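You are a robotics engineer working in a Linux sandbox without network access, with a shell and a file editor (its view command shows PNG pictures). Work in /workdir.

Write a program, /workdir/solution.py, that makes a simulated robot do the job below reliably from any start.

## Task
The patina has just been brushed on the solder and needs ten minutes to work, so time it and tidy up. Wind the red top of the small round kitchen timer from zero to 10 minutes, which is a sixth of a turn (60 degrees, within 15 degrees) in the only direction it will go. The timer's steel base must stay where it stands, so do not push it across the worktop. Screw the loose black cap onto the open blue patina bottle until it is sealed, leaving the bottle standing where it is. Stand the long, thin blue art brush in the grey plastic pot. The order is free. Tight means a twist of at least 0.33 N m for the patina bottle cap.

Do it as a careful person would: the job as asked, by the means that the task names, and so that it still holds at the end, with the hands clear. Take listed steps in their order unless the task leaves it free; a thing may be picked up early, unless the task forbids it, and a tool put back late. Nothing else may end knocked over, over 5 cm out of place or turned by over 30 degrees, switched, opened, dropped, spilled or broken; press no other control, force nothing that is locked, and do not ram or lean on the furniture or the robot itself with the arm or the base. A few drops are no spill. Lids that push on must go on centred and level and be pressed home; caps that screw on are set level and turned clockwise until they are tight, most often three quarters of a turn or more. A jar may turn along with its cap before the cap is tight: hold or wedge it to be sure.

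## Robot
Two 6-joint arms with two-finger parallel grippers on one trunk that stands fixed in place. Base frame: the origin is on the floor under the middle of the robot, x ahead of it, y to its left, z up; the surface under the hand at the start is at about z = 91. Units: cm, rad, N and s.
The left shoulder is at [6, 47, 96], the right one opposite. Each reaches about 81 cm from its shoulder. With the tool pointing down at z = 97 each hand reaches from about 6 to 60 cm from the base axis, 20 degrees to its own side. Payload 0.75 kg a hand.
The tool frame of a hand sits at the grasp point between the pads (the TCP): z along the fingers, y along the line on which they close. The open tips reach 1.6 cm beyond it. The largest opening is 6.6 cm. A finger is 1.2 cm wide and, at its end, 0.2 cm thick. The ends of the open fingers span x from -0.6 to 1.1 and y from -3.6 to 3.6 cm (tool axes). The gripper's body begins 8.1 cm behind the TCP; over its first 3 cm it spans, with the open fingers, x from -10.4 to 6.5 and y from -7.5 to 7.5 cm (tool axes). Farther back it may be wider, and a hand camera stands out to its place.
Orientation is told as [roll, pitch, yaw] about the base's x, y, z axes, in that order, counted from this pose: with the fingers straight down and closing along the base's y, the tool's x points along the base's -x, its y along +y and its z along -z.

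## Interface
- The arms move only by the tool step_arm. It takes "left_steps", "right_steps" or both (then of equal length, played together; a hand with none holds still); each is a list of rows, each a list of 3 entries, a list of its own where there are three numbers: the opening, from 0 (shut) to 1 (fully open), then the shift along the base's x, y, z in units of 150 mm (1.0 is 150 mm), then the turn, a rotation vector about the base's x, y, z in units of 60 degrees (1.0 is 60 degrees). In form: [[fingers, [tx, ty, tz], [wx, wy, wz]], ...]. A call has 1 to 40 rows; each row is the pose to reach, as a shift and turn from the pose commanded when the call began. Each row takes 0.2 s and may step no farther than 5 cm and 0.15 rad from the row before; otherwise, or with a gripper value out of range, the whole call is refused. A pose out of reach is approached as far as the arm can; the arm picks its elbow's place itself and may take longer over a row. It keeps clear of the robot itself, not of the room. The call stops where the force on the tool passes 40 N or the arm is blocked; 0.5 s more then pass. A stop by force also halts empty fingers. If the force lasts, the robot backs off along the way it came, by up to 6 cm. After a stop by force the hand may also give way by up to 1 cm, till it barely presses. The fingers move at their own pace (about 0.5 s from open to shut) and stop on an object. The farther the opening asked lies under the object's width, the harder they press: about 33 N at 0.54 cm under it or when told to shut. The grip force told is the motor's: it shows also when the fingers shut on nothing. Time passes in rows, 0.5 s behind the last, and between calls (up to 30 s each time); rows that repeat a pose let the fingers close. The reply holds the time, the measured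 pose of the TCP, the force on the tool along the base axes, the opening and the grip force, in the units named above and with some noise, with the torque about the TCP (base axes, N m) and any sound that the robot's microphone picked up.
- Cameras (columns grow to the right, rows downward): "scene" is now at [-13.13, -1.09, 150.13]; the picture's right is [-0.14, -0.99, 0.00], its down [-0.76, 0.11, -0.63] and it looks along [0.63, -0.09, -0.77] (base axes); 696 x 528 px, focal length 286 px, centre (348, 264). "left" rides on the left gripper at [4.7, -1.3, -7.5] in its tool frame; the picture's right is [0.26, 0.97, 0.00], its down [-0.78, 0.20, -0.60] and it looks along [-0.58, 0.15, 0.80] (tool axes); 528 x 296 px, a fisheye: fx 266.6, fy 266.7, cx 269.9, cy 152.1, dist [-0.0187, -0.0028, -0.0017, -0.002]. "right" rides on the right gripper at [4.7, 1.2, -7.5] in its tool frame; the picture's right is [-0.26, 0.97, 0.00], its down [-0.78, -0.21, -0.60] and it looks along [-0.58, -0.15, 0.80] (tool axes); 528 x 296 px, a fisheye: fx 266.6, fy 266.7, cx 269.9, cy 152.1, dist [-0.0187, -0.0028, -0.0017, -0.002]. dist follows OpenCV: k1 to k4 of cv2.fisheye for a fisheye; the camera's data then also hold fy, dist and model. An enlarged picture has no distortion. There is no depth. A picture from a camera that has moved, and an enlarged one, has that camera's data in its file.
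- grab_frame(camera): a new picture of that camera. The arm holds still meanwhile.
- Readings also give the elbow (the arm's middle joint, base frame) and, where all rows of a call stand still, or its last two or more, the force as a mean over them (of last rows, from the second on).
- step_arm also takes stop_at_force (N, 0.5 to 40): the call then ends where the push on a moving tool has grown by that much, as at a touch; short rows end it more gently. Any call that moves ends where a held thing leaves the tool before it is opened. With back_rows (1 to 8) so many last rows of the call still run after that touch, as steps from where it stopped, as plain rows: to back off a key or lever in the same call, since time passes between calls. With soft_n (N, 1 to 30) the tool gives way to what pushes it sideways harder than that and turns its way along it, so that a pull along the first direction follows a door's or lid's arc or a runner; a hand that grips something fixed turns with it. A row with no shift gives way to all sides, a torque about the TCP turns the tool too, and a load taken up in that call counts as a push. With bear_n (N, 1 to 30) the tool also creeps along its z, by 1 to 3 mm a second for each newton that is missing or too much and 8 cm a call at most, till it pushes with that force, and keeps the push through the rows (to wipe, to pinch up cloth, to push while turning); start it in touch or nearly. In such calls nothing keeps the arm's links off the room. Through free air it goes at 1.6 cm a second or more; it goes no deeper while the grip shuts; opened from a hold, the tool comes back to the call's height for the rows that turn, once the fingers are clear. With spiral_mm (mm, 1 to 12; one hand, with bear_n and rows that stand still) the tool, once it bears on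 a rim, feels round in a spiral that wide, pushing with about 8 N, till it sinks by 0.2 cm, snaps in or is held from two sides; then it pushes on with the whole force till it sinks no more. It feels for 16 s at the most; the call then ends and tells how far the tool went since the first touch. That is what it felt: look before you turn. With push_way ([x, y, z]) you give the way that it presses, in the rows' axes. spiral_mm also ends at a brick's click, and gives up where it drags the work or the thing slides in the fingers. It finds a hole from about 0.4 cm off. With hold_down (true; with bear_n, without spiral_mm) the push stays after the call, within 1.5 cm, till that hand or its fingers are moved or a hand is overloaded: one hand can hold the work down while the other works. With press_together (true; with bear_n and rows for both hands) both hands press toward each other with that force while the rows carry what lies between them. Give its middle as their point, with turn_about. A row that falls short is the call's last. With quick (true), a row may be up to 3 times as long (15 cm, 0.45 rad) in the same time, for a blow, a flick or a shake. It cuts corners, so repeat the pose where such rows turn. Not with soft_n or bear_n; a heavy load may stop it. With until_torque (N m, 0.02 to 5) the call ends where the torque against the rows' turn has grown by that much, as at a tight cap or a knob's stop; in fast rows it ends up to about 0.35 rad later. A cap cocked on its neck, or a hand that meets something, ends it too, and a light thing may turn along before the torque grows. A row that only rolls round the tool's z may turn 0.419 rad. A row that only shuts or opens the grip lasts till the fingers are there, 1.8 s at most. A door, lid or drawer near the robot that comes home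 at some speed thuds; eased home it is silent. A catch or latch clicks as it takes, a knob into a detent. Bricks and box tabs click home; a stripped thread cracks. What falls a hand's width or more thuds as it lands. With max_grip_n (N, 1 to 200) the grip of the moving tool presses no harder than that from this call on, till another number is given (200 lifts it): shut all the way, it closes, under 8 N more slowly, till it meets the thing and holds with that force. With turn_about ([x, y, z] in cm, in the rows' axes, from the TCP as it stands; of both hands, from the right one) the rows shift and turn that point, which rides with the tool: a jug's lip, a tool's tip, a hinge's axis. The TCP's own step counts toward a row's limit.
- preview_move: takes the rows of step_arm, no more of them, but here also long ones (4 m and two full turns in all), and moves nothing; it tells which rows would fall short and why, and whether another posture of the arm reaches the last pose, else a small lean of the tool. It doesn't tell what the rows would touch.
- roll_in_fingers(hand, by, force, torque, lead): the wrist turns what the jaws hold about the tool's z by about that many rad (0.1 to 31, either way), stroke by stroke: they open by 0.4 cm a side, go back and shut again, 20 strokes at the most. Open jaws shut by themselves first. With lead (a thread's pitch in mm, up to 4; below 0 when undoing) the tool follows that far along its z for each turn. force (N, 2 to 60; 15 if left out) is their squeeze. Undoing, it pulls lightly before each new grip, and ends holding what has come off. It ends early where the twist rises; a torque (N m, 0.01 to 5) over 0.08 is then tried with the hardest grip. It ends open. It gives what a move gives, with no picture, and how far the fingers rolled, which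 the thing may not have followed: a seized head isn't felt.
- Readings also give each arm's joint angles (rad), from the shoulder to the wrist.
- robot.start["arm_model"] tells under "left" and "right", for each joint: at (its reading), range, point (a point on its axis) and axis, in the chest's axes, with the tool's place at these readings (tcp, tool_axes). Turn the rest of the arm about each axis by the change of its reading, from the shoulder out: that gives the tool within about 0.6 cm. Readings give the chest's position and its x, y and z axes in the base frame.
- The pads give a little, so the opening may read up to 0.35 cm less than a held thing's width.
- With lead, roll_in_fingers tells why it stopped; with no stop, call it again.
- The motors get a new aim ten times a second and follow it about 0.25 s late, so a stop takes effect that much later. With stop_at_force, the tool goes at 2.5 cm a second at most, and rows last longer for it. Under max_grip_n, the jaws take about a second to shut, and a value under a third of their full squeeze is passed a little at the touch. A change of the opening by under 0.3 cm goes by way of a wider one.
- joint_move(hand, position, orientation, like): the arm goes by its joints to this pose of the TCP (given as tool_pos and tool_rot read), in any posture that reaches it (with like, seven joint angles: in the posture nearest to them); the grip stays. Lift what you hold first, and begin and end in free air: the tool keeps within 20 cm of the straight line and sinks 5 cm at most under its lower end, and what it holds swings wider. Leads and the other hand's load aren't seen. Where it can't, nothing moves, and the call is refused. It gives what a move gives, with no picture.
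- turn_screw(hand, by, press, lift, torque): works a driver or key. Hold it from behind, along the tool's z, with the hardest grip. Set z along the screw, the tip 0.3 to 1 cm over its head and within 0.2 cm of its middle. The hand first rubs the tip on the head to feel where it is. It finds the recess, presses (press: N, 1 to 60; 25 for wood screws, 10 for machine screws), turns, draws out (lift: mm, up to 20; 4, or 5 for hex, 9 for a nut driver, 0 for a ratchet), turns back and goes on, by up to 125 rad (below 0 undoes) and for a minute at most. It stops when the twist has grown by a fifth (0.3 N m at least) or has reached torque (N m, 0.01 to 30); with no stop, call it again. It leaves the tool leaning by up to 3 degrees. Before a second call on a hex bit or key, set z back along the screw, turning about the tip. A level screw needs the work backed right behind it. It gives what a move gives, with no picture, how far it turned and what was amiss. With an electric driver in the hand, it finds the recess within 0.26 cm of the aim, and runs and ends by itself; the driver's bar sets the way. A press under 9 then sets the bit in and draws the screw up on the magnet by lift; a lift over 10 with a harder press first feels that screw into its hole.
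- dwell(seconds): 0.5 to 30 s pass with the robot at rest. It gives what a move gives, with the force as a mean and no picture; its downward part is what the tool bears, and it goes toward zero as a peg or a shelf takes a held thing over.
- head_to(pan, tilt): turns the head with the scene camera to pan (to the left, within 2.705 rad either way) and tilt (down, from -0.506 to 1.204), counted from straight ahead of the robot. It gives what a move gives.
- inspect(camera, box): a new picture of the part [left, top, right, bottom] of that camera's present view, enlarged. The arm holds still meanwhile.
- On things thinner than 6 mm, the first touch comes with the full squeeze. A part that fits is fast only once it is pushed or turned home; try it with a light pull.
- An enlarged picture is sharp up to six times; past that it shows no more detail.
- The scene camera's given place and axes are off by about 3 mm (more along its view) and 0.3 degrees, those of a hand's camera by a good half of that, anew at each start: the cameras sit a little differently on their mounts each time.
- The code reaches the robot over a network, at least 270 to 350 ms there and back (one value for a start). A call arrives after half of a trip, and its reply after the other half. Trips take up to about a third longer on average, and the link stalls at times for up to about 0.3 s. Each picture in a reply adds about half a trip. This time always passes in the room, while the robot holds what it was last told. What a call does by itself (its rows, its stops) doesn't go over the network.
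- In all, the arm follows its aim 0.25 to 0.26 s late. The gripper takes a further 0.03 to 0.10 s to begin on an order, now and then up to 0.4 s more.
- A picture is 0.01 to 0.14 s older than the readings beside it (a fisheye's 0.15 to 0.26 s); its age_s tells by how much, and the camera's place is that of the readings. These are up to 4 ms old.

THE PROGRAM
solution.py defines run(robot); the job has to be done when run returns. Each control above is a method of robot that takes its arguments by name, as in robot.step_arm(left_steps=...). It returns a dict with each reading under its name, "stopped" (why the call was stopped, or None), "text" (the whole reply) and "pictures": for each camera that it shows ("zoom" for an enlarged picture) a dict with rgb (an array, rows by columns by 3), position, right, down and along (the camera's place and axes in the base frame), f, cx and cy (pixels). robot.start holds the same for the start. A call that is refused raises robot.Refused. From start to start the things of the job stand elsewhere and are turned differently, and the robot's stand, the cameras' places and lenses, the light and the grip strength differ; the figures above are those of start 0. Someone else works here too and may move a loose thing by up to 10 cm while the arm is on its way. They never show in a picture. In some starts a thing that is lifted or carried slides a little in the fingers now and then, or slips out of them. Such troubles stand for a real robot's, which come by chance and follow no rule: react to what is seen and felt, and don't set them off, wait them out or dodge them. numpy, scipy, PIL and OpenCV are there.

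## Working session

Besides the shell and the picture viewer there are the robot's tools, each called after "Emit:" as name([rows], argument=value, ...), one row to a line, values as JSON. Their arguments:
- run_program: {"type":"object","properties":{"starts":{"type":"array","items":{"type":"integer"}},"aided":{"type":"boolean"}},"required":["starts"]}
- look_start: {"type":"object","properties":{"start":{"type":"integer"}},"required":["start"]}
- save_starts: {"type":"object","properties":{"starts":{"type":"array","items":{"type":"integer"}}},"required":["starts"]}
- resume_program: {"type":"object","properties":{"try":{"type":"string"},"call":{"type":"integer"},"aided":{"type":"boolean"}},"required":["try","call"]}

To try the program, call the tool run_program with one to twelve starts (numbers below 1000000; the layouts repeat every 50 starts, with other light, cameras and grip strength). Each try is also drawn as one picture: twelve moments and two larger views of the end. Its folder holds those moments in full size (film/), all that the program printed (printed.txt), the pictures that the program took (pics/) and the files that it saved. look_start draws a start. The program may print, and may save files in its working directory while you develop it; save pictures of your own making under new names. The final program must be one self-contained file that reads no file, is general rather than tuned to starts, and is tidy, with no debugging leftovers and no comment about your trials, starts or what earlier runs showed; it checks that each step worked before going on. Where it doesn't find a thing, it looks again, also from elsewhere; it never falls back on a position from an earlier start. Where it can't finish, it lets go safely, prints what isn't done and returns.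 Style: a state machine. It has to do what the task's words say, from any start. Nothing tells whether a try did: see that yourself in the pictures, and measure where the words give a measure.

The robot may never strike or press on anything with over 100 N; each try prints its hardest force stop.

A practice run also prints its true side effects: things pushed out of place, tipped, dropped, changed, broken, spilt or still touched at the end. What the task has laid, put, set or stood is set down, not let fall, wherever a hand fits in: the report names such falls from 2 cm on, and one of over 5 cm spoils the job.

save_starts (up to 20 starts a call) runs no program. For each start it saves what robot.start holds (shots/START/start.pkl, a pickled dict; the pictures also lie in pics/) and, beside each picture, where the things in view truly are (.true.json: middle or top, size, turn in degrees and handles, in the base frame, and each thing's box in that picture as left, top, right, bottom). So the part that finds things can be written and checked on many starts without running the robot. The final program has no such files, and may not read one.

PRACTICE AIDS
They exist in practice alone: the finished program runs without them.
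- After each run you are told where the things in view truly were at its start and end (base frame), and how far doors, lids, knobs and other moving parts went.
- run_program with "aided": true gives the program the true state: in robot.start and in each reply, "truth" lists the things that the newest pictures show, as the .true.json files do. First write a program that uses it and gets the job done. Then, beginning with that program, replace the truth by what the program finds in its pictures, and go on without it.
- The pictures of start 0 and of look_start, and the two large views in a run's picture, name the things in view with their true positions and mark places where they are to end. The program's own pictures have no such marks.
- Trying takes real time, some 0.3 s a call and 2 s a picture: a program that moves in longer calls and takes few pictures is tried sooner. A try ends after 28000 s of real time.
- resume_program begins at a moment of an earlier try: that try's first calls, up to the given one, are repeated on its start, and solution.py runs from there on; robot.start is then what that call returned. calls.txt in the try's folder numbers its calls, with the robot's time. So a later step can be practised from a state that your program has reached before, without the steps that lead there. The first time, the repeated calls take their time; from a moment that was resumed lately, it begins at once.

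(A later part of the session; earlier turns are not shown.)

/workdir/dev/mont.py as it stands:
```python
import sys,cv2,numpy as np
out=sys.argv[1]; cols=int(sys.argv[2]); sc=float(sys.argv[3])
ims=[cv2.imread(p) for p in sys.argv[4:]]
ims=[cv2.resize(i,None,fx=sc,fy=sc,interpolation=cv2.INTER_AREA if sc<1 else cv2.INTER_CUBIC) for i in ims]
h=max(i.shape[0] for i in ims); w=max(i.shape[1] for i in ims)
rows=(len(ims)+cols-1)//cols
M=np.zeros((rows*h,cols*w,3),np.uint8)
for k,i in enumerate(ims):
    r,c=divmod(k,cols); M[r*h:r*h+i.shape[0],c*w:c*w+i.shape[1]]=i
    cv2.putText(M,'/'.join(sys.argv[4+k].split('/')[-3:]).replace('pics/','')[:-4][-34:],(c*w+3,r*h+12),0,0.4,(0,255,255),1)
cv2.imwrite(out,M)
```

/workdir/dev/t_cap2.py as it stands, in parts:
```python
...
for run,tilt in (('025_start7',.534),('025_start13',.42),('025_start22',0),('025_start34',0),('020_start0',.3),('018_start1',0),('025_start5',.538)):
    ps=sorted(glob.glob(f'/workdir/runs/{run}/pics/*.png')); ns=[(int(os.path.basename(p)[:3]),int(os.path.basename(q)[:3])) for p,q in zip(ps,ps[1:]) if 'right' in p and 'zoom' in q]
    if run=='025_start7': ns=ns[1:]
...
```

Emit:
run_program(starts=[40,41,42,43,44,45,46,47,48,49])

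```text
start 40: the program ran to its end; ended at 331 s after 223 calls; force stops 0; side effects: none; picture: runs/044_start40/film.png
truly, at the start (base frame, cm): timer dial middle [31.8, 12.4, 95.8], turned to 0.0 degrees (shut 0.0, open 355.0); patina bottle middle [25.9, -23.2, 98.4], turned 37.0 degrees; patina brush middle [63.0, 33.5, 91.5], turned -2.0 degrees; brush pot top [33.0, 32.2, 91.4], turned 62.0 degrees; kitchen timer middle [31.8, 12.4, 92.7], turned 24.0 degrees; brush pot middle [33.0, 32.2, 96.0], turned 62.0 degrees; patina bottle cap middle [37.0, -30.0, 91.8], turned -90.0 degrees; heart suncatcher middle [54.3, 12.0, 91.2], turned -82.0 degrees; leaf suncatcher middle [56.9, 23.5, 91.2], turned -96.0 degrees; supply unit drawer middle [46.4, 8.0, 78.8], slid to 0.0 (shut 0.0, open 47.5)
truly, at the end (base frame, cm): timer dial middle [31.9, 12.5, 95.8], turned to 59.7 degrees (shut 0.0, open 355.0); patina bottle middle [26.0, -23.3, 98.4], turned 28.0 degrees; patina brush middle [34.5, 29.6, 101.3], turned -57.0 degrees; brush pot top [33.0, 32.2, 91.4], turned 62.0 degrees; kitchen timer middle [31.9, 12.5, 92.7], turned 22.0 degrees; brush pot middle [33.0, 32.2, 96.0], turned 62.0 degrees; patina bottle cap middle [26.0, -23.3, 105.4], turned 23.0 degrees; grinder switch middle [50.9, 69.4, 95.7], turned to -7.0 degrees (shut -7.0, open 7.0); blue glass with a burr middle [58.5, 76.5, 100.1], turned -80.0 degrees
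truly, parts that move: timer dial turns from 0 (shut) to 355 (open) degrees: 0 at the start, 0 to 62.1 on the way, 59.7 at the end; supply unit drawer slides from 0 (shut) to 475 (open) mm: 0 at the start, 0 to 0 on the way, 0 at the end; towel unit drawer slides from 0 (shut) to 475 (open) mm: 0 at the start, 0 to 0 on the way, 0 at the end; grinder switch turns from -7 (shut) to 7 (open) degrees: -7 at the start, -7 to -7 on the way, -7 at the end; light box power button slides from 0 (shut) to 2 (open) mm: -0 at the start, -0 to -0 on the way, -0 at the end; spray trigger turns from 0 (shut) to 20 (open) degrees: -0 at the start, -0 to -0 on the way, -0 at the end; diamond bit turns from 0 (shut) to 360 (open) degrees: 0 at the start, 0 to 0 on the way, 0 at the end; top tool unit drawer slides from 0 (shut) to 475 (open) mm: 0 at the start, 0 to 0 on the way, 0 at the end
The cap is tight at 0.59 N m

start 41: the program ran to its end; ended at 393 s after 261 calls; force stops 0; side effects: none; picture: runs/044_start41/film.png
truly, at the start (base frame, cm): timer dial middle [31.2, -4.8, 95.8], turned to 0.0 degrees (shut 0.0, open 355.0); patina bottle middle [29.9, -15.5, 98.4], turned -7.0 degrees; patina brush middle [63.0, 33.5, 91.5], turned -2.0 degrees; brush pot top [38.4, 18.1, 91.4], turned -42.0 degrees; kitchen timer middle [31.2, -4.8, 92.7], turned -133.0 degrees; brush pot middle [38.4, 18.1, 96.0], turned -42.0 degrees; patina bottle cap middle [37.0, -30.0, 91.8], turned -90.0 degrees; heart suncatcher middle [54.3, 12.0, 91.2], turned -82.0 degrees; leaf suncatcher middle [56.9, 23.5, 91.2], turned -96.0 degrees; supply unit drawer middle [46.4, 8.0, 78.8], slid to 0.0 (shut 0.0, open 47.5); towel unit drawer middle [46.4, -32.0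, 78.8], slid to 0.0 (shut 0.0, open 47.5); stained paper towel middle [63.5, -30.5, 91.1], its own corners [[49.3, -19.5, 91.0], [49.9, -42.2, 91.1], [77.7, -41.5, 91.2], [77.1, -18.8, 91.1]], 100% lying open
truly, at the end (base frame, cm): timer dial middle [31.2, -4.8, 95.8], turned to 58.1 degrees (shut 0.0, open 355.0); patina bottle middle [29.7, -15.8, 98.4], turned -13.0 degrees; patina brush middle [39.2, 15.2, 101.3], turned -70.0 degrees; brush pot top [38.4, 18.1, 91.4], turned -42.0 degrees; kitchen timer middle [31.2, -4.8, 92.7], turned -137.0 degrees; grinder switch middle [50.9, 69.4, 95.7], turned to -7.0 degrees (shut -7.0, open 7.0); patina bottle cap middle [29.7, -15.8, 105.4], turned 25.0 degrees; blue glass with a burr middle [58.5, 76.5, 100.1], turned -80.0 degrees
truly, parts that move: timer dial turns from 0 (shut) to 355 (open) degrees: 0 at the start, 0 to 59.7 on the way, 58.1 at the end; supply unit drawer slides from 0 (shut) to 475 (open) mm: 0 at the start, 0 to 0 on the way, 0 at the end; towel unit drawer slides from 0 (shut) to 475 (open) mm: 0 at the start, 0 to 0 on the way, 0 at the end; grinder switch turns from -7 (shut) to 7 (open) degrees: -7 at the start, -7 to -7 on the way, -7 at the end; light box power button slides from 0 (shut) to 2 (open) mm: -0 at the start, -0 to -0 on the way, -0 at the end; spray trigger turns from 0 (shut) to 20 (open) degrees: -0 at the start, -0 to -0 on the way, -0 at the end; top tool unit drawer slides from 0 (shut) to 475 (open) mm: 0 at the start, 0 to 0 on the way, 0 at the end; diamond bit turns from 0 (shut) to 360 (open) degrees: 0 at the start, 0 to 0 on the way, 0 at the end
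The cap is tight at 0.67 N m
PICK_BRUSH: the brush is not where it was

start 42: the program ran to its end; ended at 327 s after 212 calls; force stops 0; side effects: none; picture: runs/044_start42/film.png
truly, at the start (base frame, cm): timer dial middle [37.6, -8.6, 95.8], turned to 0.0 degrees (shut 0.0, open 355.0); patina bottle middle [25.8, -12.3, 98.4], turned -169.0 degrees; patina brush middle [63.0, 33.5, 91.5], turned -2.0 degrees; brush pot top [39.5, 16.0, 91.4], turned 100.0 degrees; kitchen timer middle [37.6, -8.6, 92.7], turned -144.0 degrees; brush pot middle [39.5, 16.0, 96.0], turned 100.0 degrees; patina bottle cap middle [37.0, -30.0, 91.8], turned -90.0 degrees; heart suncatcher middle [54.3, 12.0, 91.2], turned -82.0 degrees; leaf suncatcher middle [56.9, 23.5, 91.2], turned -96.0 degrees; supply unit drawer middle [46.4, 8.0, 78.8], slid to 0.0 (shut 0.0, open 47.5)
truly, at the end (base frame, cm): timer dial middle [37.6, -8.6, 95.8], turned to 60.9 degrees (shut 0.0, open 355.0); patina bottle middle [25.5, -12.1, 98.4], turned -172.0 degrees; patina brush middle [40.1, 13.1, 101.3], turned -77.0 degrees; brush pot top [39.5, 16.0, 91.4], turned 100.0 degrees; kitchen timer middle [37.6, -8.6, 92.7], turned -145.0 degrees; grinder switch middle [50.9, 69.4, 95.7], turned to -7.0 degrees (shut -7.0, open 7.0); blue glass with a burr middle [58.5, 76.5, 100.1], turned -80.0 degrees
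truly, parts that move: timer dial turns from 0 (shut) to 355 (open) degrees: 0 at the start, 0 to 62.7 on the way, 60.9 at the end; supply unit drawer slides from 0 (shut) to 475 (open) mm: 0 at the start, 0 to 0 on the way, 0 at the end; towel unit drawer slides from 0 (shut) to 475 (open) mm: 0 at the start, 0 to 0 on the way, 0 at the end; grinder switch turns from -7 (shut) to 7 (open) degrees: -7 at the start, -7 to -7 on the way, -7 at the end; top tool unit drawer slides from 0 (shut) to 475 (open) mm: 0 at the start, 0 to 0 on the way, 0 at the end; diamond bit turns from 0 (shut) to 360 (open) degrees: 0 at the start, 0 to 0 on the way, 0 at the end; spray trigger turns from 0 (shut) to 20 (open) degrees: -0 at the start, -0 to -0 on the way, -0 at the end; light box power button slides from 0 (shut) to 2 (open) mm: -0 at the start, -0 to -0 on the way, -0 at the end
The cap is tight at 0.57 N m

start 43: the program ran to its end; ended at 347 s after 224 calls; force stops 0; side effects: none; picture: runs/044_start43/film.png
truly, at the start (base frame, cm): timer dial middle [53.1, 6.6, 95.8], turned to 0.0 degrees (shut 0.0, open 355.0); patina bottle middle [32.8, -3.7, 98.4], turned 75.0 degrees; patina brush middle [68.0, 38.5, 91.5], turned -2.0 degrees; brush pot top [41.0, 30.1, 91.4], turned -24.0 degrees; kitchen timer middle [53.1, 6.6, 92.7], turned 114.0 degrees; brush pot middle [41.0, 30.1, 96.0], turned -24.0 degrees; patina bottle cap middle [42.0, -25.0, 91.8], turned -90.0 degrees; heart suncatcher middle [59.3, 17.0, 91.2], turned -82.0 degrees; leaf suncatcher middle [61.9, 28.4, 91.2], turned -96.0 degrees; supply unit drawer middle [51.4, 13.0, 78.8], slid to 0.0 (shut 0.0, open 47.5)
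truly, at the end (base frame, cm): timer dial middle [53.3, 6.8, 95.8], turned to 60.5 degrees (shut 0.0, open 355.0); patina bottle middle [32.7, -2.8, 98.4], turned 67.0 degrees; patina brush middle [43.0, 27.8, 101.3], turned -49.0 degrees; brush pot top [41.0, 30.1, 91.4], turned -24.0 degrees; kitchen timer middle [53.3, 6.8, 92.7], turned 116.0 degrees; brush pot middle [41.0, 30.1, 96.0], turned -24.0 degrees; grinder switch middle [55.9, 74.4, 95.7], turned to -7.0 degrees (shut -7.0, open 7.0)
truly, parts that move: timer dial turns from 0 (shut) to 355 (open) degrees: 0 at the start, 0 to 69.4 on the way, 60.5 at the end; supply unit drawer slides from 0 (shut) to 475 (open) mm: 0 at the start, 0 to 0 on the way, 0 at the end; grinder switch turns from -7 (shut) to 7 (open) degrees: -7 at the start, -7 to -7 on the way, -7 at the end; towel unit drawer slides from 0 (shut) to 475 (open) mm: 0 at the start, 0 to 0 on the way, 0 at the end; top tool unit drawer slides from 0 (shut) to 475 (open) mm: 0 at the start, 0 to 0 on the way, 0 at the end; spray trigger turns from 0 (shut) to 20 (open) degrees: -0 at the start, -0 to -0 on the way, -0 at the end; light box power button slides from 0 (shut) to 2 (open) mm: -0 at the start, -0 to -0 on the way, -0 at the end; diamond bit turns from 0 (shut) to 360 (open) degrees: 0 at the start, 0 to 0 on the way, 0 at the end
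The cap is tight at 0.60 N m

start 44: the program ran to its end; ended at 354 s after 243 calls; force stops 0; side effects: none; picture: runs/044_start44/film.png
truly, at the start (base frame, cm): timer dial middle [51.6, 11.2, 95.8], turned to 0.0 degrees (shut 0.0, open 355.0); patina bottle middle [50.3, -15.7, 98.4], turned -62.0 degrees; patina brush middle [68.0, 43.5, 91.5], turned -2.0 degrees; brush pot top [41.9, 44.7, 91.4], turned -177.0 degrees; kitchen timer middle [51.6, 11.2, 92.7], turned -9.0 degrees; brush pot middle [41.9, 44.7, 96.0], turned -177.0 degrees; patina bottle cap middle [42.0, -20.0, 91.8], turned -90.0 degrees; heart suncatcher middle [59.3, 22.0, 91.2], turned -82.0 degrees; leaf suncatcher middle [61.9, 33.5, 91.2], turned -96.0 degrees; supply unit drawer middle [51.4, 18.0, 78.8], slid to 0.0 (shut 0.0, open 47.5)
truly, at the end (base frame, cm): timer dial middle [51.6, 11.3, 95.8], turned to 62.4 degrees (shut 0.0, open 355.0); patina bottle middle [50.1, -15.3, 98.4], turned -77.0 degrees; patina brush middle [43.6, 42.3, 101.3], turned -53.0 degrees; brush pot top [41.9, 44.7, 91.4], turned -177.0 degrees; kitchen timer middle [51.6, 11.3, 92.7], turned -8.0 degrees; brush pot middle [41.9, 44.7, 96.0], turned -177.0 degrees
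truly, parts that move: timer dial turns from 0 (shut) to 355 (open) degrees: 0 at the start, 0 to 64 on the way, 62.4 at the end; supply unit drawer slides from 0 (shut) to 475 (open) mm: 0 at the start, 0 to 0 on the way, 0 at the end; towel unit drawer slides from 0 (shut) to 475 (open) mm: 0 at the start, 0 to 0 on the way, 0 at the end; spray trigger turns from 0 (shut) to 20 (open) degrees: -0 at the start, -0 to -0 on the way, -0 at the end; grinder switch turns from -7 (shut) to 7 (open) degrees: -7 at the start, -7 to -7 on the way, -7 at the end; light box power button slides from 0 (shut) to 2 (open) mm: -0 at the start, -0 to -0 on the way, -0 at the end; top tool unit drawer slides from 0 (shut) to 475 (open) mm: 0 at the start, 0 to 0 on the way, 0 at the end; diamond bit turns from 0 (shut) to 360 (open) degrees: 0 at the start, 0 to 0 on the way, 0 at the end
The cap is tight at 0.68 N m
PICK_BRUSH: the brush is not where it was

start 45: the program ran to its end; ended at 348 s after 228 calls; force stops 0; side effects: none; picture: runs/044_start45/film.png
truly, at the start (base frame, cm): timer dial middle [35.2, -3.6, 95.8], turned to 0.0 degrees (shut 0.0, open 355.0); patina bottle middle [48.9, -8.8, 98.4], turned 94.0 degrees; patina brush middle [63.0, 38.5, 91.5], turned -2.0 degrees; brush pot top [36.1, 29.3, 91.4], turned -4.0 degrees; kitchen timer middle [35.2, -3.6, 92.7], turned -110.0 degrees; brush pot middle [36.1, 29.3, 96.0], turned -4.0 degrees; patina bottle cap middle [37.0, -25.0, 91.8], turned -90.0 degrees; heart suncatcher middle [54.3, 17.0, 91.2], turned -82.0 degrees; leaf suncatcher middle [56.9, 28.4, 91.2], turned -96.0 degrees; supply unit drawer middle [46.4, 13.0, 78.8], slid to 0.0 (shut 0.0, open 47.5)
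truly, at the end (base frame, cm): timer dial middle [35.1, -3.7, 95.8], turned to 59.3 degrees (shut 0.0, open 355.0); patina bottle middle [48.5, -9.0, 98.4], turned 79.0 degrees; patina brush middle [37.7, 26.8, 101.3], turned -56.0 degrees; brush pot top [36.1, 29.3, 91.4], turned -4.0 degrees; kitchen timer middle [35.1, -3.7, 92.7], turned -112.0 degrees; brush pot middle [36.1, 29.3, 96.0], turned -4.0 degrees; grinder switch middle [50.9, 74.4, 95.7], turned to -7.0 degrees (shut -7.0, open 7.0)
truly, parts that move: timer dial turns from 0 (shut) to 355 (open) degrees: 0 at the start, 0 to 61.3 on the way, 59.3 at the end; supply unit drawer slides from 0 (shut) to 475 (open) mm: 0 at the start, 0 to 0 on the way, 0 at the end; grinder switch turns from -7 (shut) to 7 (open) degrees: -7 at the start, -7 to -7 on the way, -7 at the end; towel unit drawer slides from 0 (shut) to 475 (open) mm: 0 at the start, 0 to 0 on the way, 0 at the end; spray trigger turns from 0 (shut) to 20 (open) degrees: -0 at the start, -0 to -0 on the way, -0 at the end; diamond bit turns from 0 (shut) to 360 (open) degrees: 0 at the start, 0 to 0 on the way, 0 at the end; top tool unit drawer slides from 0 (shut) to 475 (open) mm: 0 at the start, 0 to 0 on the way, 0 at the end; light box power button slides from 0 (shut) to 2 (open) mm: -0 at the start, -0 to -0 on the way, -0 at the end
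The cap is tight at 0.64 N m

start 46: the program ran to its end; ended at 325 s after 233 calls; force stops 0; side effects: none; picture: runs/044_start46/film.png
truly, at the start (base frame, cm): timer dial middle [44.3, -3.8, 95.8], turned to 0.0 degrees (shut 0.0, open 355.0); patina bottle middle [34.0, -17.9, 98.4], turned -55.0 degrees; patina brush middle [63.0, 33.5, 91.5], turned -2.0 degrees; brush pot top [28.3, 16.5, 91.4], turned -153.0 degrees; kitchen timer middle [44.3, -3.8, 92.7], turned -153.0 degrees; brush pot middle [28.3, 16.5, 96.0], turned -153.0 degrees; patina bottle cap middle [37.0, -30.0, 91.8], turned -90.0 degrees; heart suncatcher middle [54.3, 12.0, 91.2], turned -82.0 degrees; leaf suncatcher middle [56.9, 23.4, 91.2], turned -96.0 degrees; supply unit drawer middle [46.4, 8.0, 78.8], slid to 0.0 (shut 0.0, open 47.5)
truly, at the end (base frame, cm): timer dial middle [44.3, -3.7, 95.8], turned to 61.5 degrees (shut 0.0, open 355.0); patina bottle middle [34.0, -17.9, 98.4], turned -61.0 degrees; patina brush middle [27.2, 13.7, 101.3], turned -112.0 degrees; kitchen timer middle [44.3, -3.7, 92.7], turned -154.0 degrees; grinder switch middle [50.9, 69.4, 95.7], turned to -7.0 degrees (shut -7.0, open 7.0); patina bottle cap middle [34.0, -17.9, 105.4], turned -2.0 degrees
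truly, parts that move: timer dial turns from 0 (shut) to 355 (open) degrees: 0 at the start, 0 to 63 on the way, 61.5 at the end; supply unit drawer slides from 0 (shut) to 475 (open) mm: 0 at the start, 0 to 0 on the way, 0 at the end; grinder switch turns from -7 (shut) to 7 (open) degrees: -7 at the start, -7 to -7 on the way, -7 at the end; towel unit drawer slides from 0 (shut) to 475 (open) mm: 0 at the start, 0 to 0 on the way, 0 at the end; spray trigger turns from 0 (shut) to 20 (open) degrees: -0 at the start, -0 to -0 on the way, -0 at the end; top tool unit drawer slides from 0 (shut) to 475 (open) mm: 0 at the start, 0 to 0 on the way, 0 at the end; diamond bit turns from 0 (shut) to 360 (open) degrees: 0 at the start, 0 to 0 on the way, 0 at the end; light box power button slides from 0 (shut) to 2 (open) mm: -0 at the start, -0 to -0 on the way, -0 at the end
The cap is tight at 0.54 N m

start 47: the program ran to its end; ended at 302 s after 205 calls; force stops 0; side effects: none; picture: runs/044_start47/film.png
truly, at the start (base frame, cm): timer dial middle [28.0, 11.2, 95.8], turned to 0.0 degrees (shut 0.0, open 355.0); patina bottle middle [28.1, -4.8, 98.4], turned -178.0 degrees; patina brush middle [63.0, 38.5, 91.5], turned -2.0 degrees; brush pot top [42.2, 31.9, 91.4], turned -159.0 degrees; kitchen timer middle [28.0, 11.2, 92.7], turned 85.0 degrees; brush pot middle [42.2, 31.9, 96.0], turned -159.0 degrees; patina bottle cap middle [37.0, -25.0, 91.8], turned -90.0 degrees; heart suncatcher middle [54.3, 17.0, 91.2], turned -82.0 degrees; leaf suncatcher middle [56.9, 28.5, 91.2], turned -96.0 degrees; supply unit drawer middle [46.4, 13.0, 78.8], slid to 0.0 (shut 0.0, open 47.5); bluebird suncatcher middle [66.3, -58.2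, 92.3], turned -88.0 degrees
truly, at the end (base frame, cm): timer dial middle [28.0, 11.4, 95.8], turned to 59.5 degrees (shut 0.0, open 355.0); patina bottle middle [27.9, -4.9, 98.4], turned -180.0 degrees; patina brush middle [43.7, 29.3, 101.3], turned -57.0 degrees; brush pot top [42.2, 31.9, 91.4], turned -159.0 degrees; kitchen timer middle [28.0, 11.4, 92.7], turned 84.0 degrees; brush pot middle [42.2, 31.9, 96.0], turned -159.0 degrees; grinder switch middle [50.9, 74.4, 95.7], turned to -7.0 degrees (shut -7.0, open 7.0)
truly, parts that move: timer dial turns from 0 (shut) to 355 (open) degrees: 0 at the start, 0 to 61.4 on the way, 59.5 at the end; supply unit drawer slides from 0 (shut) to 475 (open) mm: 0 at the start, 0 to 0 on the way, 0 at the end; grinder switch turns from -7 (shut) to 7 (open) degrees: -7 at the start, -7 to -7 on the way, -7 at the end; towel unit drawer slides from 0 (shut) to 475 (open) mm: 0 at the start, 0 to 0 on the way, 0 at the end; spray trigger turns from 0 (shut) to 20 (open) degrees: -0 at the start, -0 to -0 on the way, -0 at the end; light box power button slides from 0 (shut) to 2 (open) mm: -0 at the start, -0 to -0 on the way, -0 at the end; top tool unit drawer slides from 0 (shut) to 475 (open) mm: 0 at the start, 0 to 0 on the way, 0 at the end; diamond bit turns from 0 (shut) to 360 (open) degrees: 0 at the start, 0 to 0 on the way, 0 at the end
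The cap is tight at 0.61 N m

start 48: the program ran to its end; ended at 306 s after 216 calls; force stops 0; side effects: none; picture: runs/044_start48/film.png
truly, at the start (base frame, cm): timer dial middle [33.7, 16.7, 95.8], turned to 0.0 degrees (shut 0.0, open 355.0); patina bottle middle [28.1, -7.0, 98.4], turned -67.0 degrees; patina brush middle [63.0, 38.5, 91.5], turned -2.0 degrees; brush pot top [43.3, 15.6, 91.4], turned 98.0 degrees; kitchen timer middle [33.7, 16.7, 92.7], turned -76.0 degrees; brush pot middle [43.3, 15.6, 96.0], turned 98.0 degrees; patina bottle cap middle [37.0, -25.0, 91.8], turned -90.0 degrees; heart suncatcher middle [54.3, 17.0, 91.2], turned -82.0 degrees; leaf suncatcher middle [56.9, 28.5, 91.2], turned -96.0 degrees; supply unit drawer middle [46.4, 13.0, 78.8], slid to 0.0 (shut 0.0, open 47.5); bluebird suncatcher middle [66.3, -58.2, 92.3], turned -88.0 degrees
truly, at the end (base frame, cm): timer dial middle [33.7, 16.8, 95.8], turned to 62.0 degrees (shut 0.0, open 355.0); patina bottle middle [27.8, -7.0, 98.4], turned -70.0 degrees; patina brush middle [43.9, 12.7, 101.3], turned -71.0 degrees; brush pot top [43.3, 15.6, 91.4], turned 98.0 degrees; kitchen timer middle [33.7, 16.8, 92.7], turned -74.0 degrees; grinder switch middle [50.9, 74.4, 95.7], turned to -7.0 degrees (shut -7.0, open 7.0)
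truly, parts that move: timer dial turns from 0 (shut) to 355 (open) degrees: 0 at the start, 0 to 69.5 on the way, 62 at the end; supply unit drawer slides from 0 (shut) to 475 (open) mm: 0 at the start, 0 to 0 on the way, 0 at the end; grinder switch turns from -7 (shut) to 7 (open) degrees: -7 at the start, -7 to -7 on the way, -7 at the end; towel unit drawer slides from 0 (shut) to 475 (open) mm: 0 at the start, 0 to 0 on the way, 0 at the end; top tool unit drawer slides from 0 (shut) to 475 (open) mm: 0 at the start, 0 to 0 on the way, 0 at the end; spray trigger turns from 0 (shut) to 20 (open) degrees: -0 at the start, -0 to -0 on the way, -0 at the end; light box power button slides from 0 (shut) to 2 (open) mm: -0 at the start, -0 to -0 on the way, -0 at the end; diamond bit turns from 0 (shut) to 360 (open) degrees: 0 at the start, 0 to 0 on the way, 0 at the end
The cap is tight at 0.60 N m

start 49: the program ran to its end; ended at 320 s after 221 calls; force stops 0; side effects: none; picture: runs/044_start49/film.png
truly, at the start (base frame, cm): timer dial middle [44.9, 16.5, 95.8], turned to 0.0 degrees (shut 0.0, open 355.0); patina bottle middle [49.7, -19.4, 98.4], turned 82.0 degrees; patina brush middle [68.0, 38.5, 91.5], turned -2.0 degrees; brush pot top [35.1, 13.7, 91.4], turned 99.0 degrees; kitchen timer middle [44.9, 16.5, 92.7], turned 11.0 degrees; brush pot middle [35.1, 13.7, 96.0], turned 99.0 degrees; patina bottle cap middle [42.0, -25.0, 91.8], turned -90.0 degrees; heart suncatcher middle [59.3, 17.0, 91.2], turned -82.0 degrees
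truly, at the end (base frame, cm): timer dial middle [44.7, 16.6, 95.8], turned to 55.1 degrees (shut 0.0, open 355.0); patina bottle middle [49.4, -19.3, 98.4], turned 74.0 degrees; patina brush middle [36.2, 10.9, 101.3], turned -72.0 degrees; brush pot top [35.1, 13.7, 91.4], turned 99.0 degrees; grinder switch middle [55.9, 74.4, 95.7], turned to -7.0 degrees (shut -7.0, open 7.0)
truly, parts that move: timer dial turns from 0 (shut) to 355 (open) degrees: 0 at the start, 0 to 63.9 on the way, 55.1 at the end; towel unit drawer slides from 0 (shut) to 475 (open) mm: 0 at the start, 0 to 0 on the way, 0 at the end; grinder switch turns from -7 (shut) to 7 (open) degrees: -7 at the start, -7 to -7 on the way, -7 at the end; supply unit drawer slides from 0 (shut) to 475 (open) mm: 0 at the start, 0 to 0 on the way, 0 at the end; spray trigger turns from 0 (shut) to 20 (open) degrees: -0 at the start, -0 to -0 on the way, -0 at the end; diamond bit turns from 0 (shut) to 360 (open) degrees: 0 at the start, 0 to 0 on the way, 0 at the end; top tool unit drawer slides from 0 (shut) to 475 (open) mm: 0 at the start, 0 to 0 on the way, 0 at the end; light box power button slides from 0 (shut) to 2 (open) mm: -0 at the start, -0 to -0 on the way, -0 at the end
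The cap is tight at 0.69 N m
```

```bash
cd /workdir && cat > /tmp/ends.py <<'E'
import glob,sys,cv2,numpy as np
def tile(d):
    z=sorted(glob.glob(d+'/pics/*_zoom.png'))
    ims=[cv2.imread(f) for f in z[-7:]]
    def mid(im): h,w=im.shape[:2]; return im[h//2-20:h//2+20,w//2-20:w//2+20].reshape(-1,3).mean(0)
    timer=max(ims[:-1],key=lambda im:mid(im)[2]-1.6*mid(im)[1]); bottle=max(ims[-4:-1],key=lambda im:mid(im)[0]-mid(im)[2])
    out=[]
    for im in (timer,bottle,ims[-1]):
        h,w=im.shape[:2]; out.append(cv2.resize(im[:,w//2-int(h*.4):w//2+int(h*.4)],(200,250),interpolation=cv2.INTER_AREA))
    t=np.hstack(out+[np.zeros((250,8,3),np.uint8)]); cv2.putText(t,d.split('start')[1],(4,24),0,0.8,(255,255,255),3); cv2.putText(t,d.split('start')[1],(4,24),0,0.8,(0,0,0),1); return t
for run,cols in (('044',2),('043',3)):
    T=[tile(d) for d in sorted(glob.glob('runs/%s_start*'%run))]
    cv2.imwrite('/tmp/ends%s.png'%run,np.vstack([np.hstack(T[i:i+cols]) for i in range(0,len(T),cols)]))
E
python3 /tmp/ends.py; cmp solution.py dev/final_v4.py && cmp solution.py runs/044_start49/solution.py && echo same; grep -nE "truth|open\(|pickle|trace|DEV|import os" solution.py; grep -n "#" solution.py; cat runs/04[34]_start*/printed.txt | sort | cut -c1-17 | uniq -c
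```

```text
same
18:# ---------------------------------------------------------------- geometry
157:# ---------------------------------------------------------------- cameras
323:# ---------------------------------------------------------------- finding the things
651:# ---------------------------------------------------------------- moving the arms
771:    # ------------------------------------------------------------ seeing
804:    # ------------------------------------------------------------ keeping clear
848:    # ------------------------------------------------------------ moving
992:# ---------------------------------------------------------------- choosing how to take hold
1207:# ---------------------------------------------------------------- keeping track of the things
1397:# ---------------------------------------------------------------- the job
1461:    # ------------------------------------------------------------ deciding
1539:    # ------------------------------------------------------------ taking hold
1566:    # ------------------------------------------------------------ the cap
1729:    # ------------------------------------------------------------ the brush
1794:    # ------------------------------------------------------------ the timer
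      4 PICK_BRUSH: the b
     22 The cap is tight 
```

View /tmp/ends044.png

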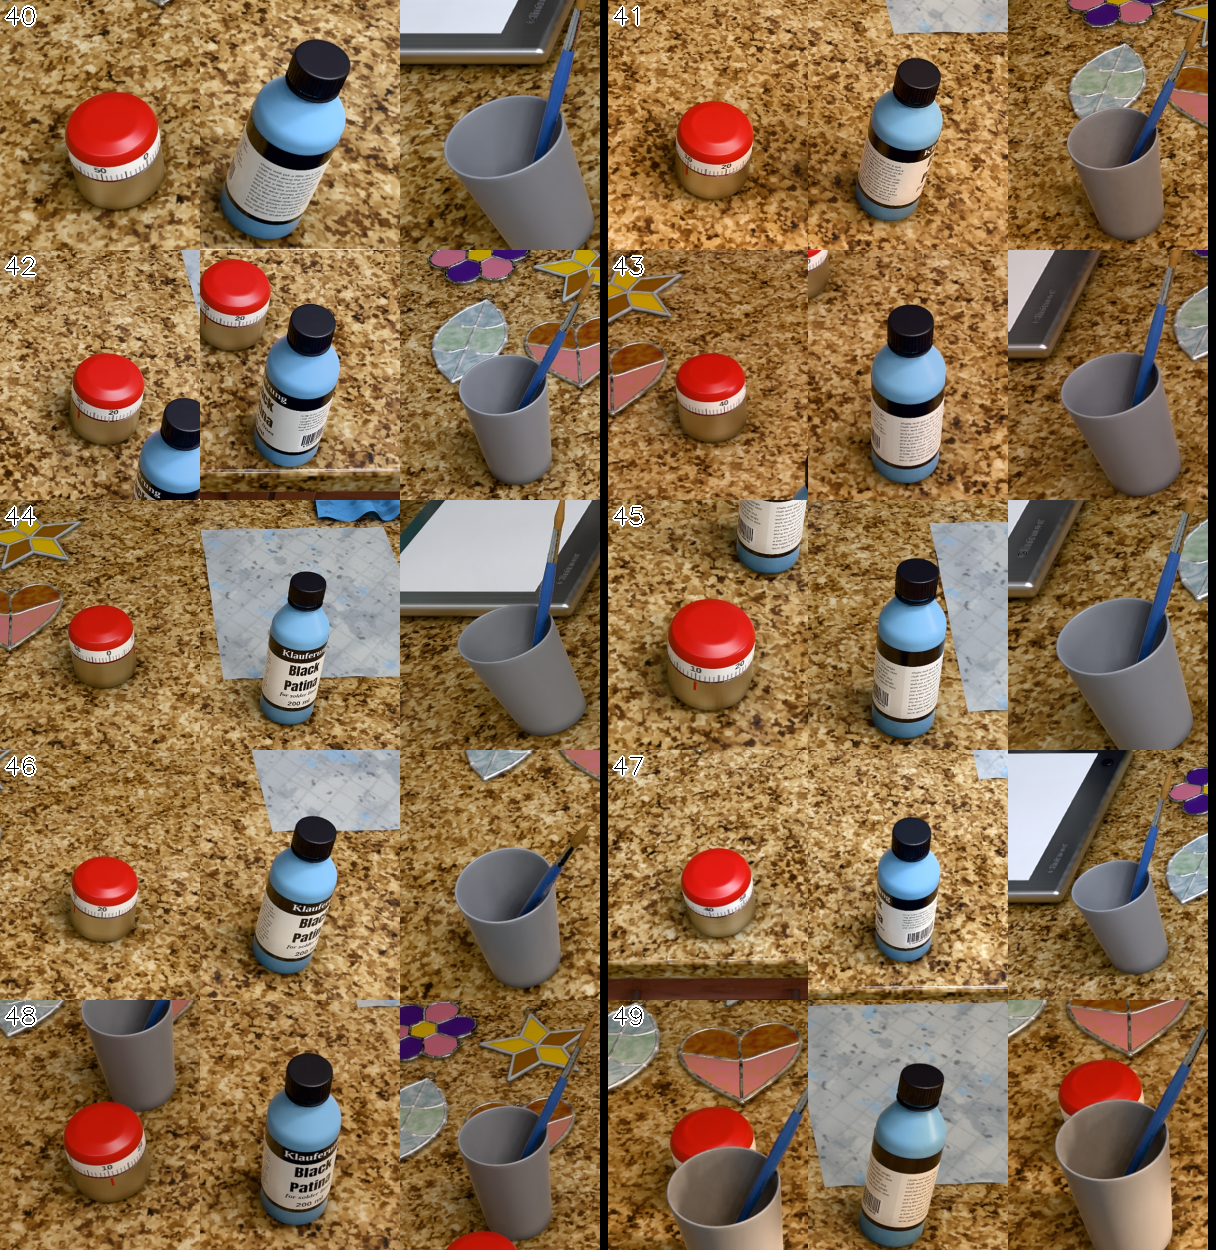

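View /tmp/ends043.png

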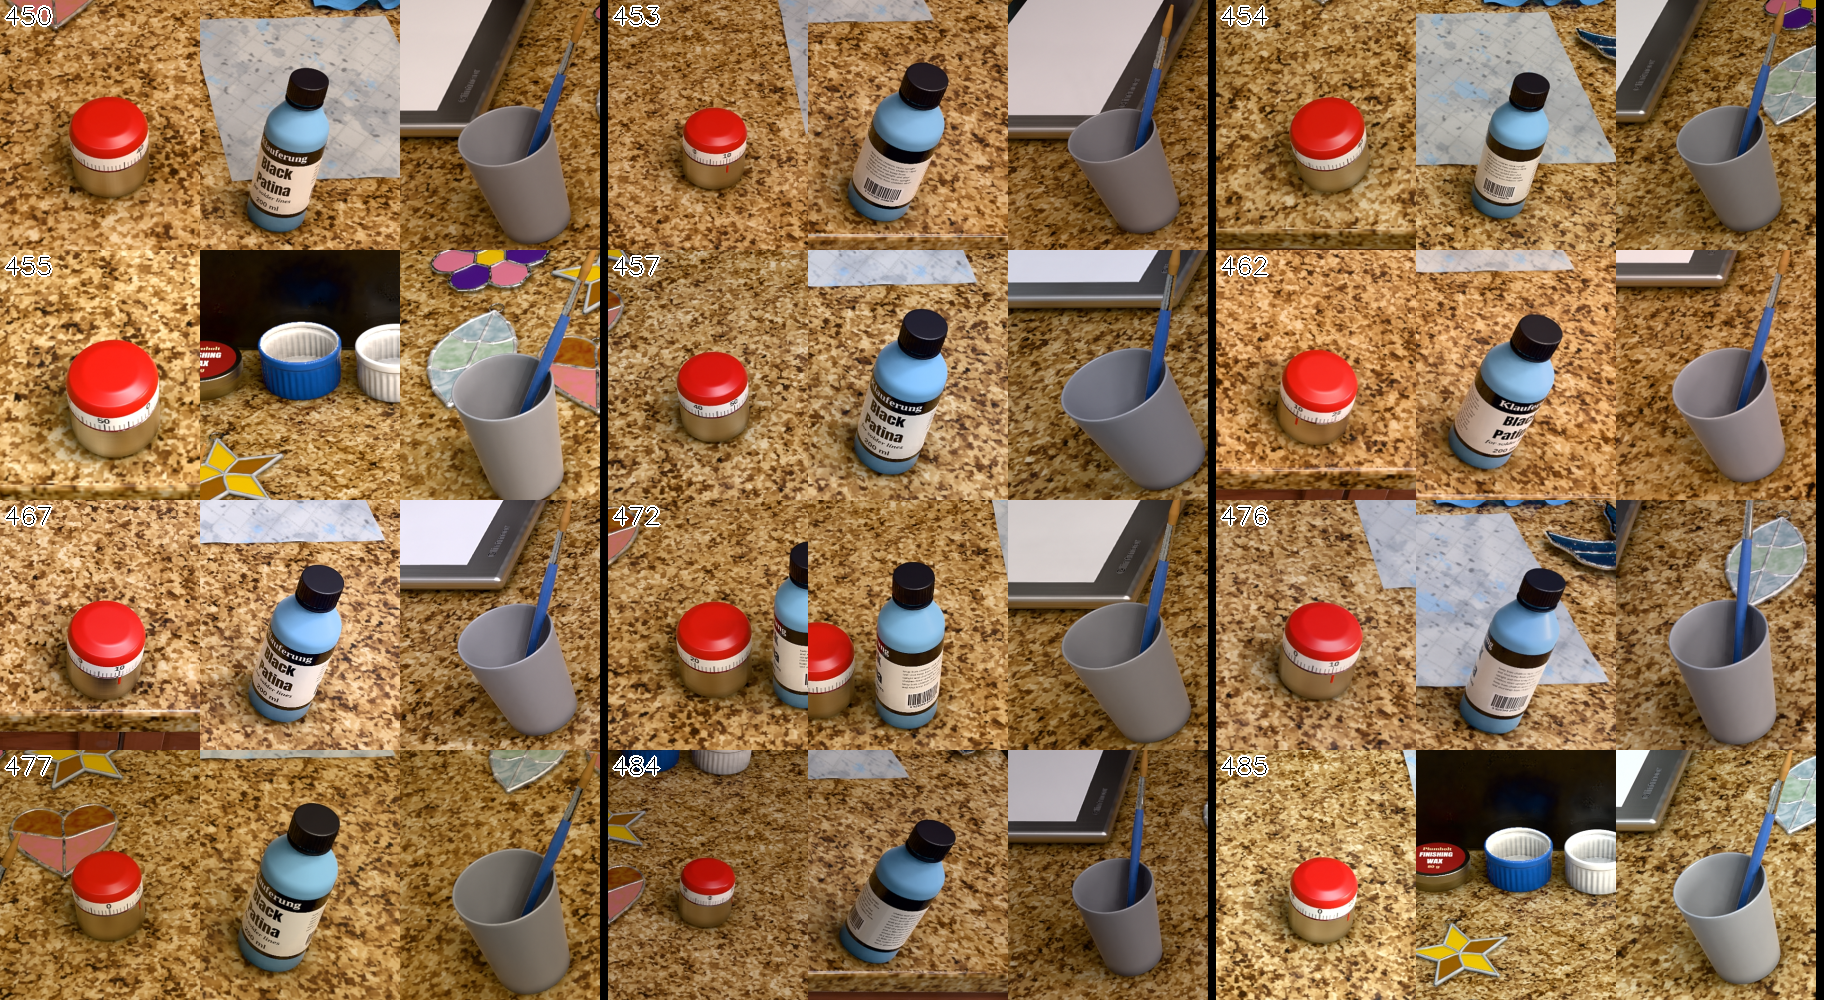

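```bash
cd /workdir && cat > /tmp/chk.py <<'E'
import glob,cv2,numpy as np,os
rows=[[],[],[]]
for d in ('runs/044_start41','runs/044_start44','runs/043_start450','runs/043_start485'):
    f=sorted(glob.glob(d+'/pics/*.png')); kinds=[os.path.basename(x)[4:-4] for x in f]
    surveys=[i for i,k in enumerate(kinds) if k=='scene' and kinds[i+1:i+9]==['zoom']*8]
    # head pictures: first survey, and the later survey that differs most where the brush lies but still shows it lying
    def blue(im): im=im.astype(int); return (im[...,0]>1.5*im[...,2])&(im[...,0]>70)
    print(d,len(surveys))
    for r,i in enumerate((surveys[0],surveys[1],surveys[2])):
        im=cv2.imread(f[i]); h,w=im.shape[:2]; t=cv2.resize(im[int(h*.28):int(h*.62),int(w*.22):int(w*.52)],(380,320),interpolation=cv2.INTER_CUBIC)
        cv2.putText(t,d.split('start')[1]+' survey %d'%r,(4,22),0,0.7,(255,255,255),2); rows[r].append(t)
cv2.imwrite('/tmp/chk.png',np.vstack([np.hstack(r) for r in rows[1:]]))
E
python3 /tmp/chk.py; python3 dev/mont.py /tmp/m.png 2 0.5 $(ls runs/043_start455/pics/*zoom.png | tail -2 | head -1) $(ls runs/043_start485/pics/*zoom.png | tail -2 | head -1)
```

```text
runs/044_start41 6
runs/044_start44 5
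runs/043_start450 6
runs/043_start485 6
```

View /tmp/chk.png

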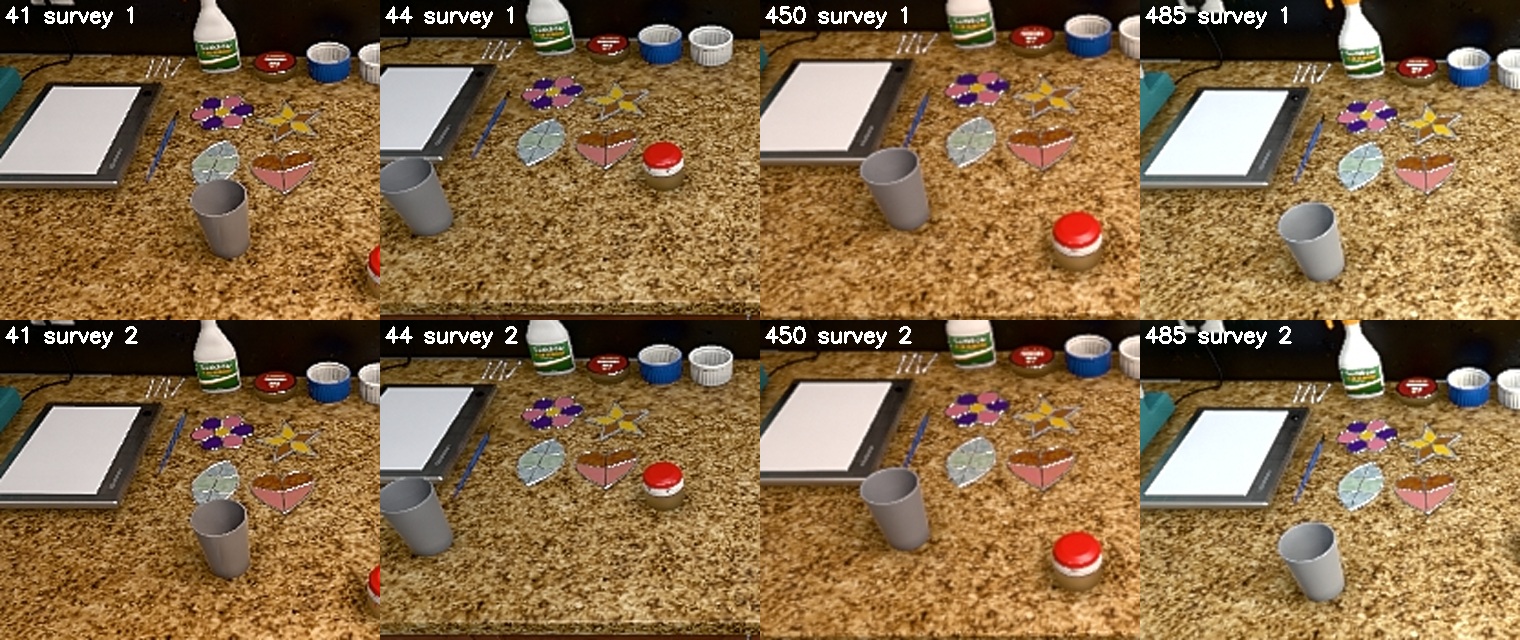

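View /tmp/m.png

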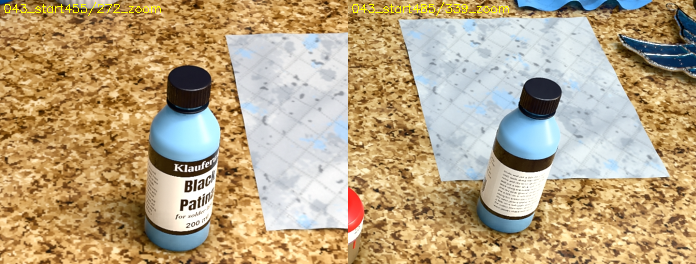

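```bash
cd /workdir && sed -i "s/(surveys\[0\],surveys\[1\],surveys\[2\])/(surveys[0],surveys[2],surveys[3])/; s/'runs\/044_start41','runs\/044_start44',//; s/survey %d'%r/survey %d'%(r+1)/" /tmp/chk.py && python3 /tmp/chk.py; cmp solution.py runs/044_start49/solution.py && echo unchanged
```

```text
runs/043_start450 6
runs/043_start485 6
unchanged
```

View /tmp/chk.png

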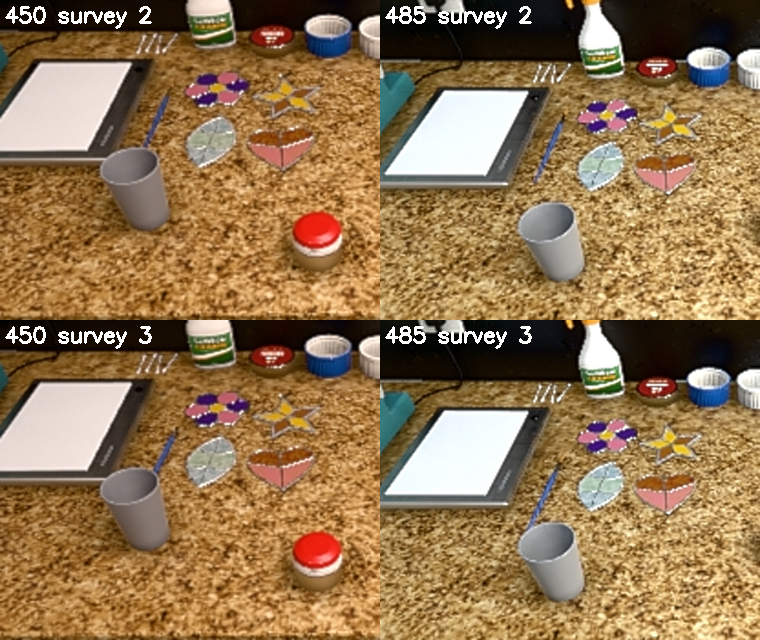

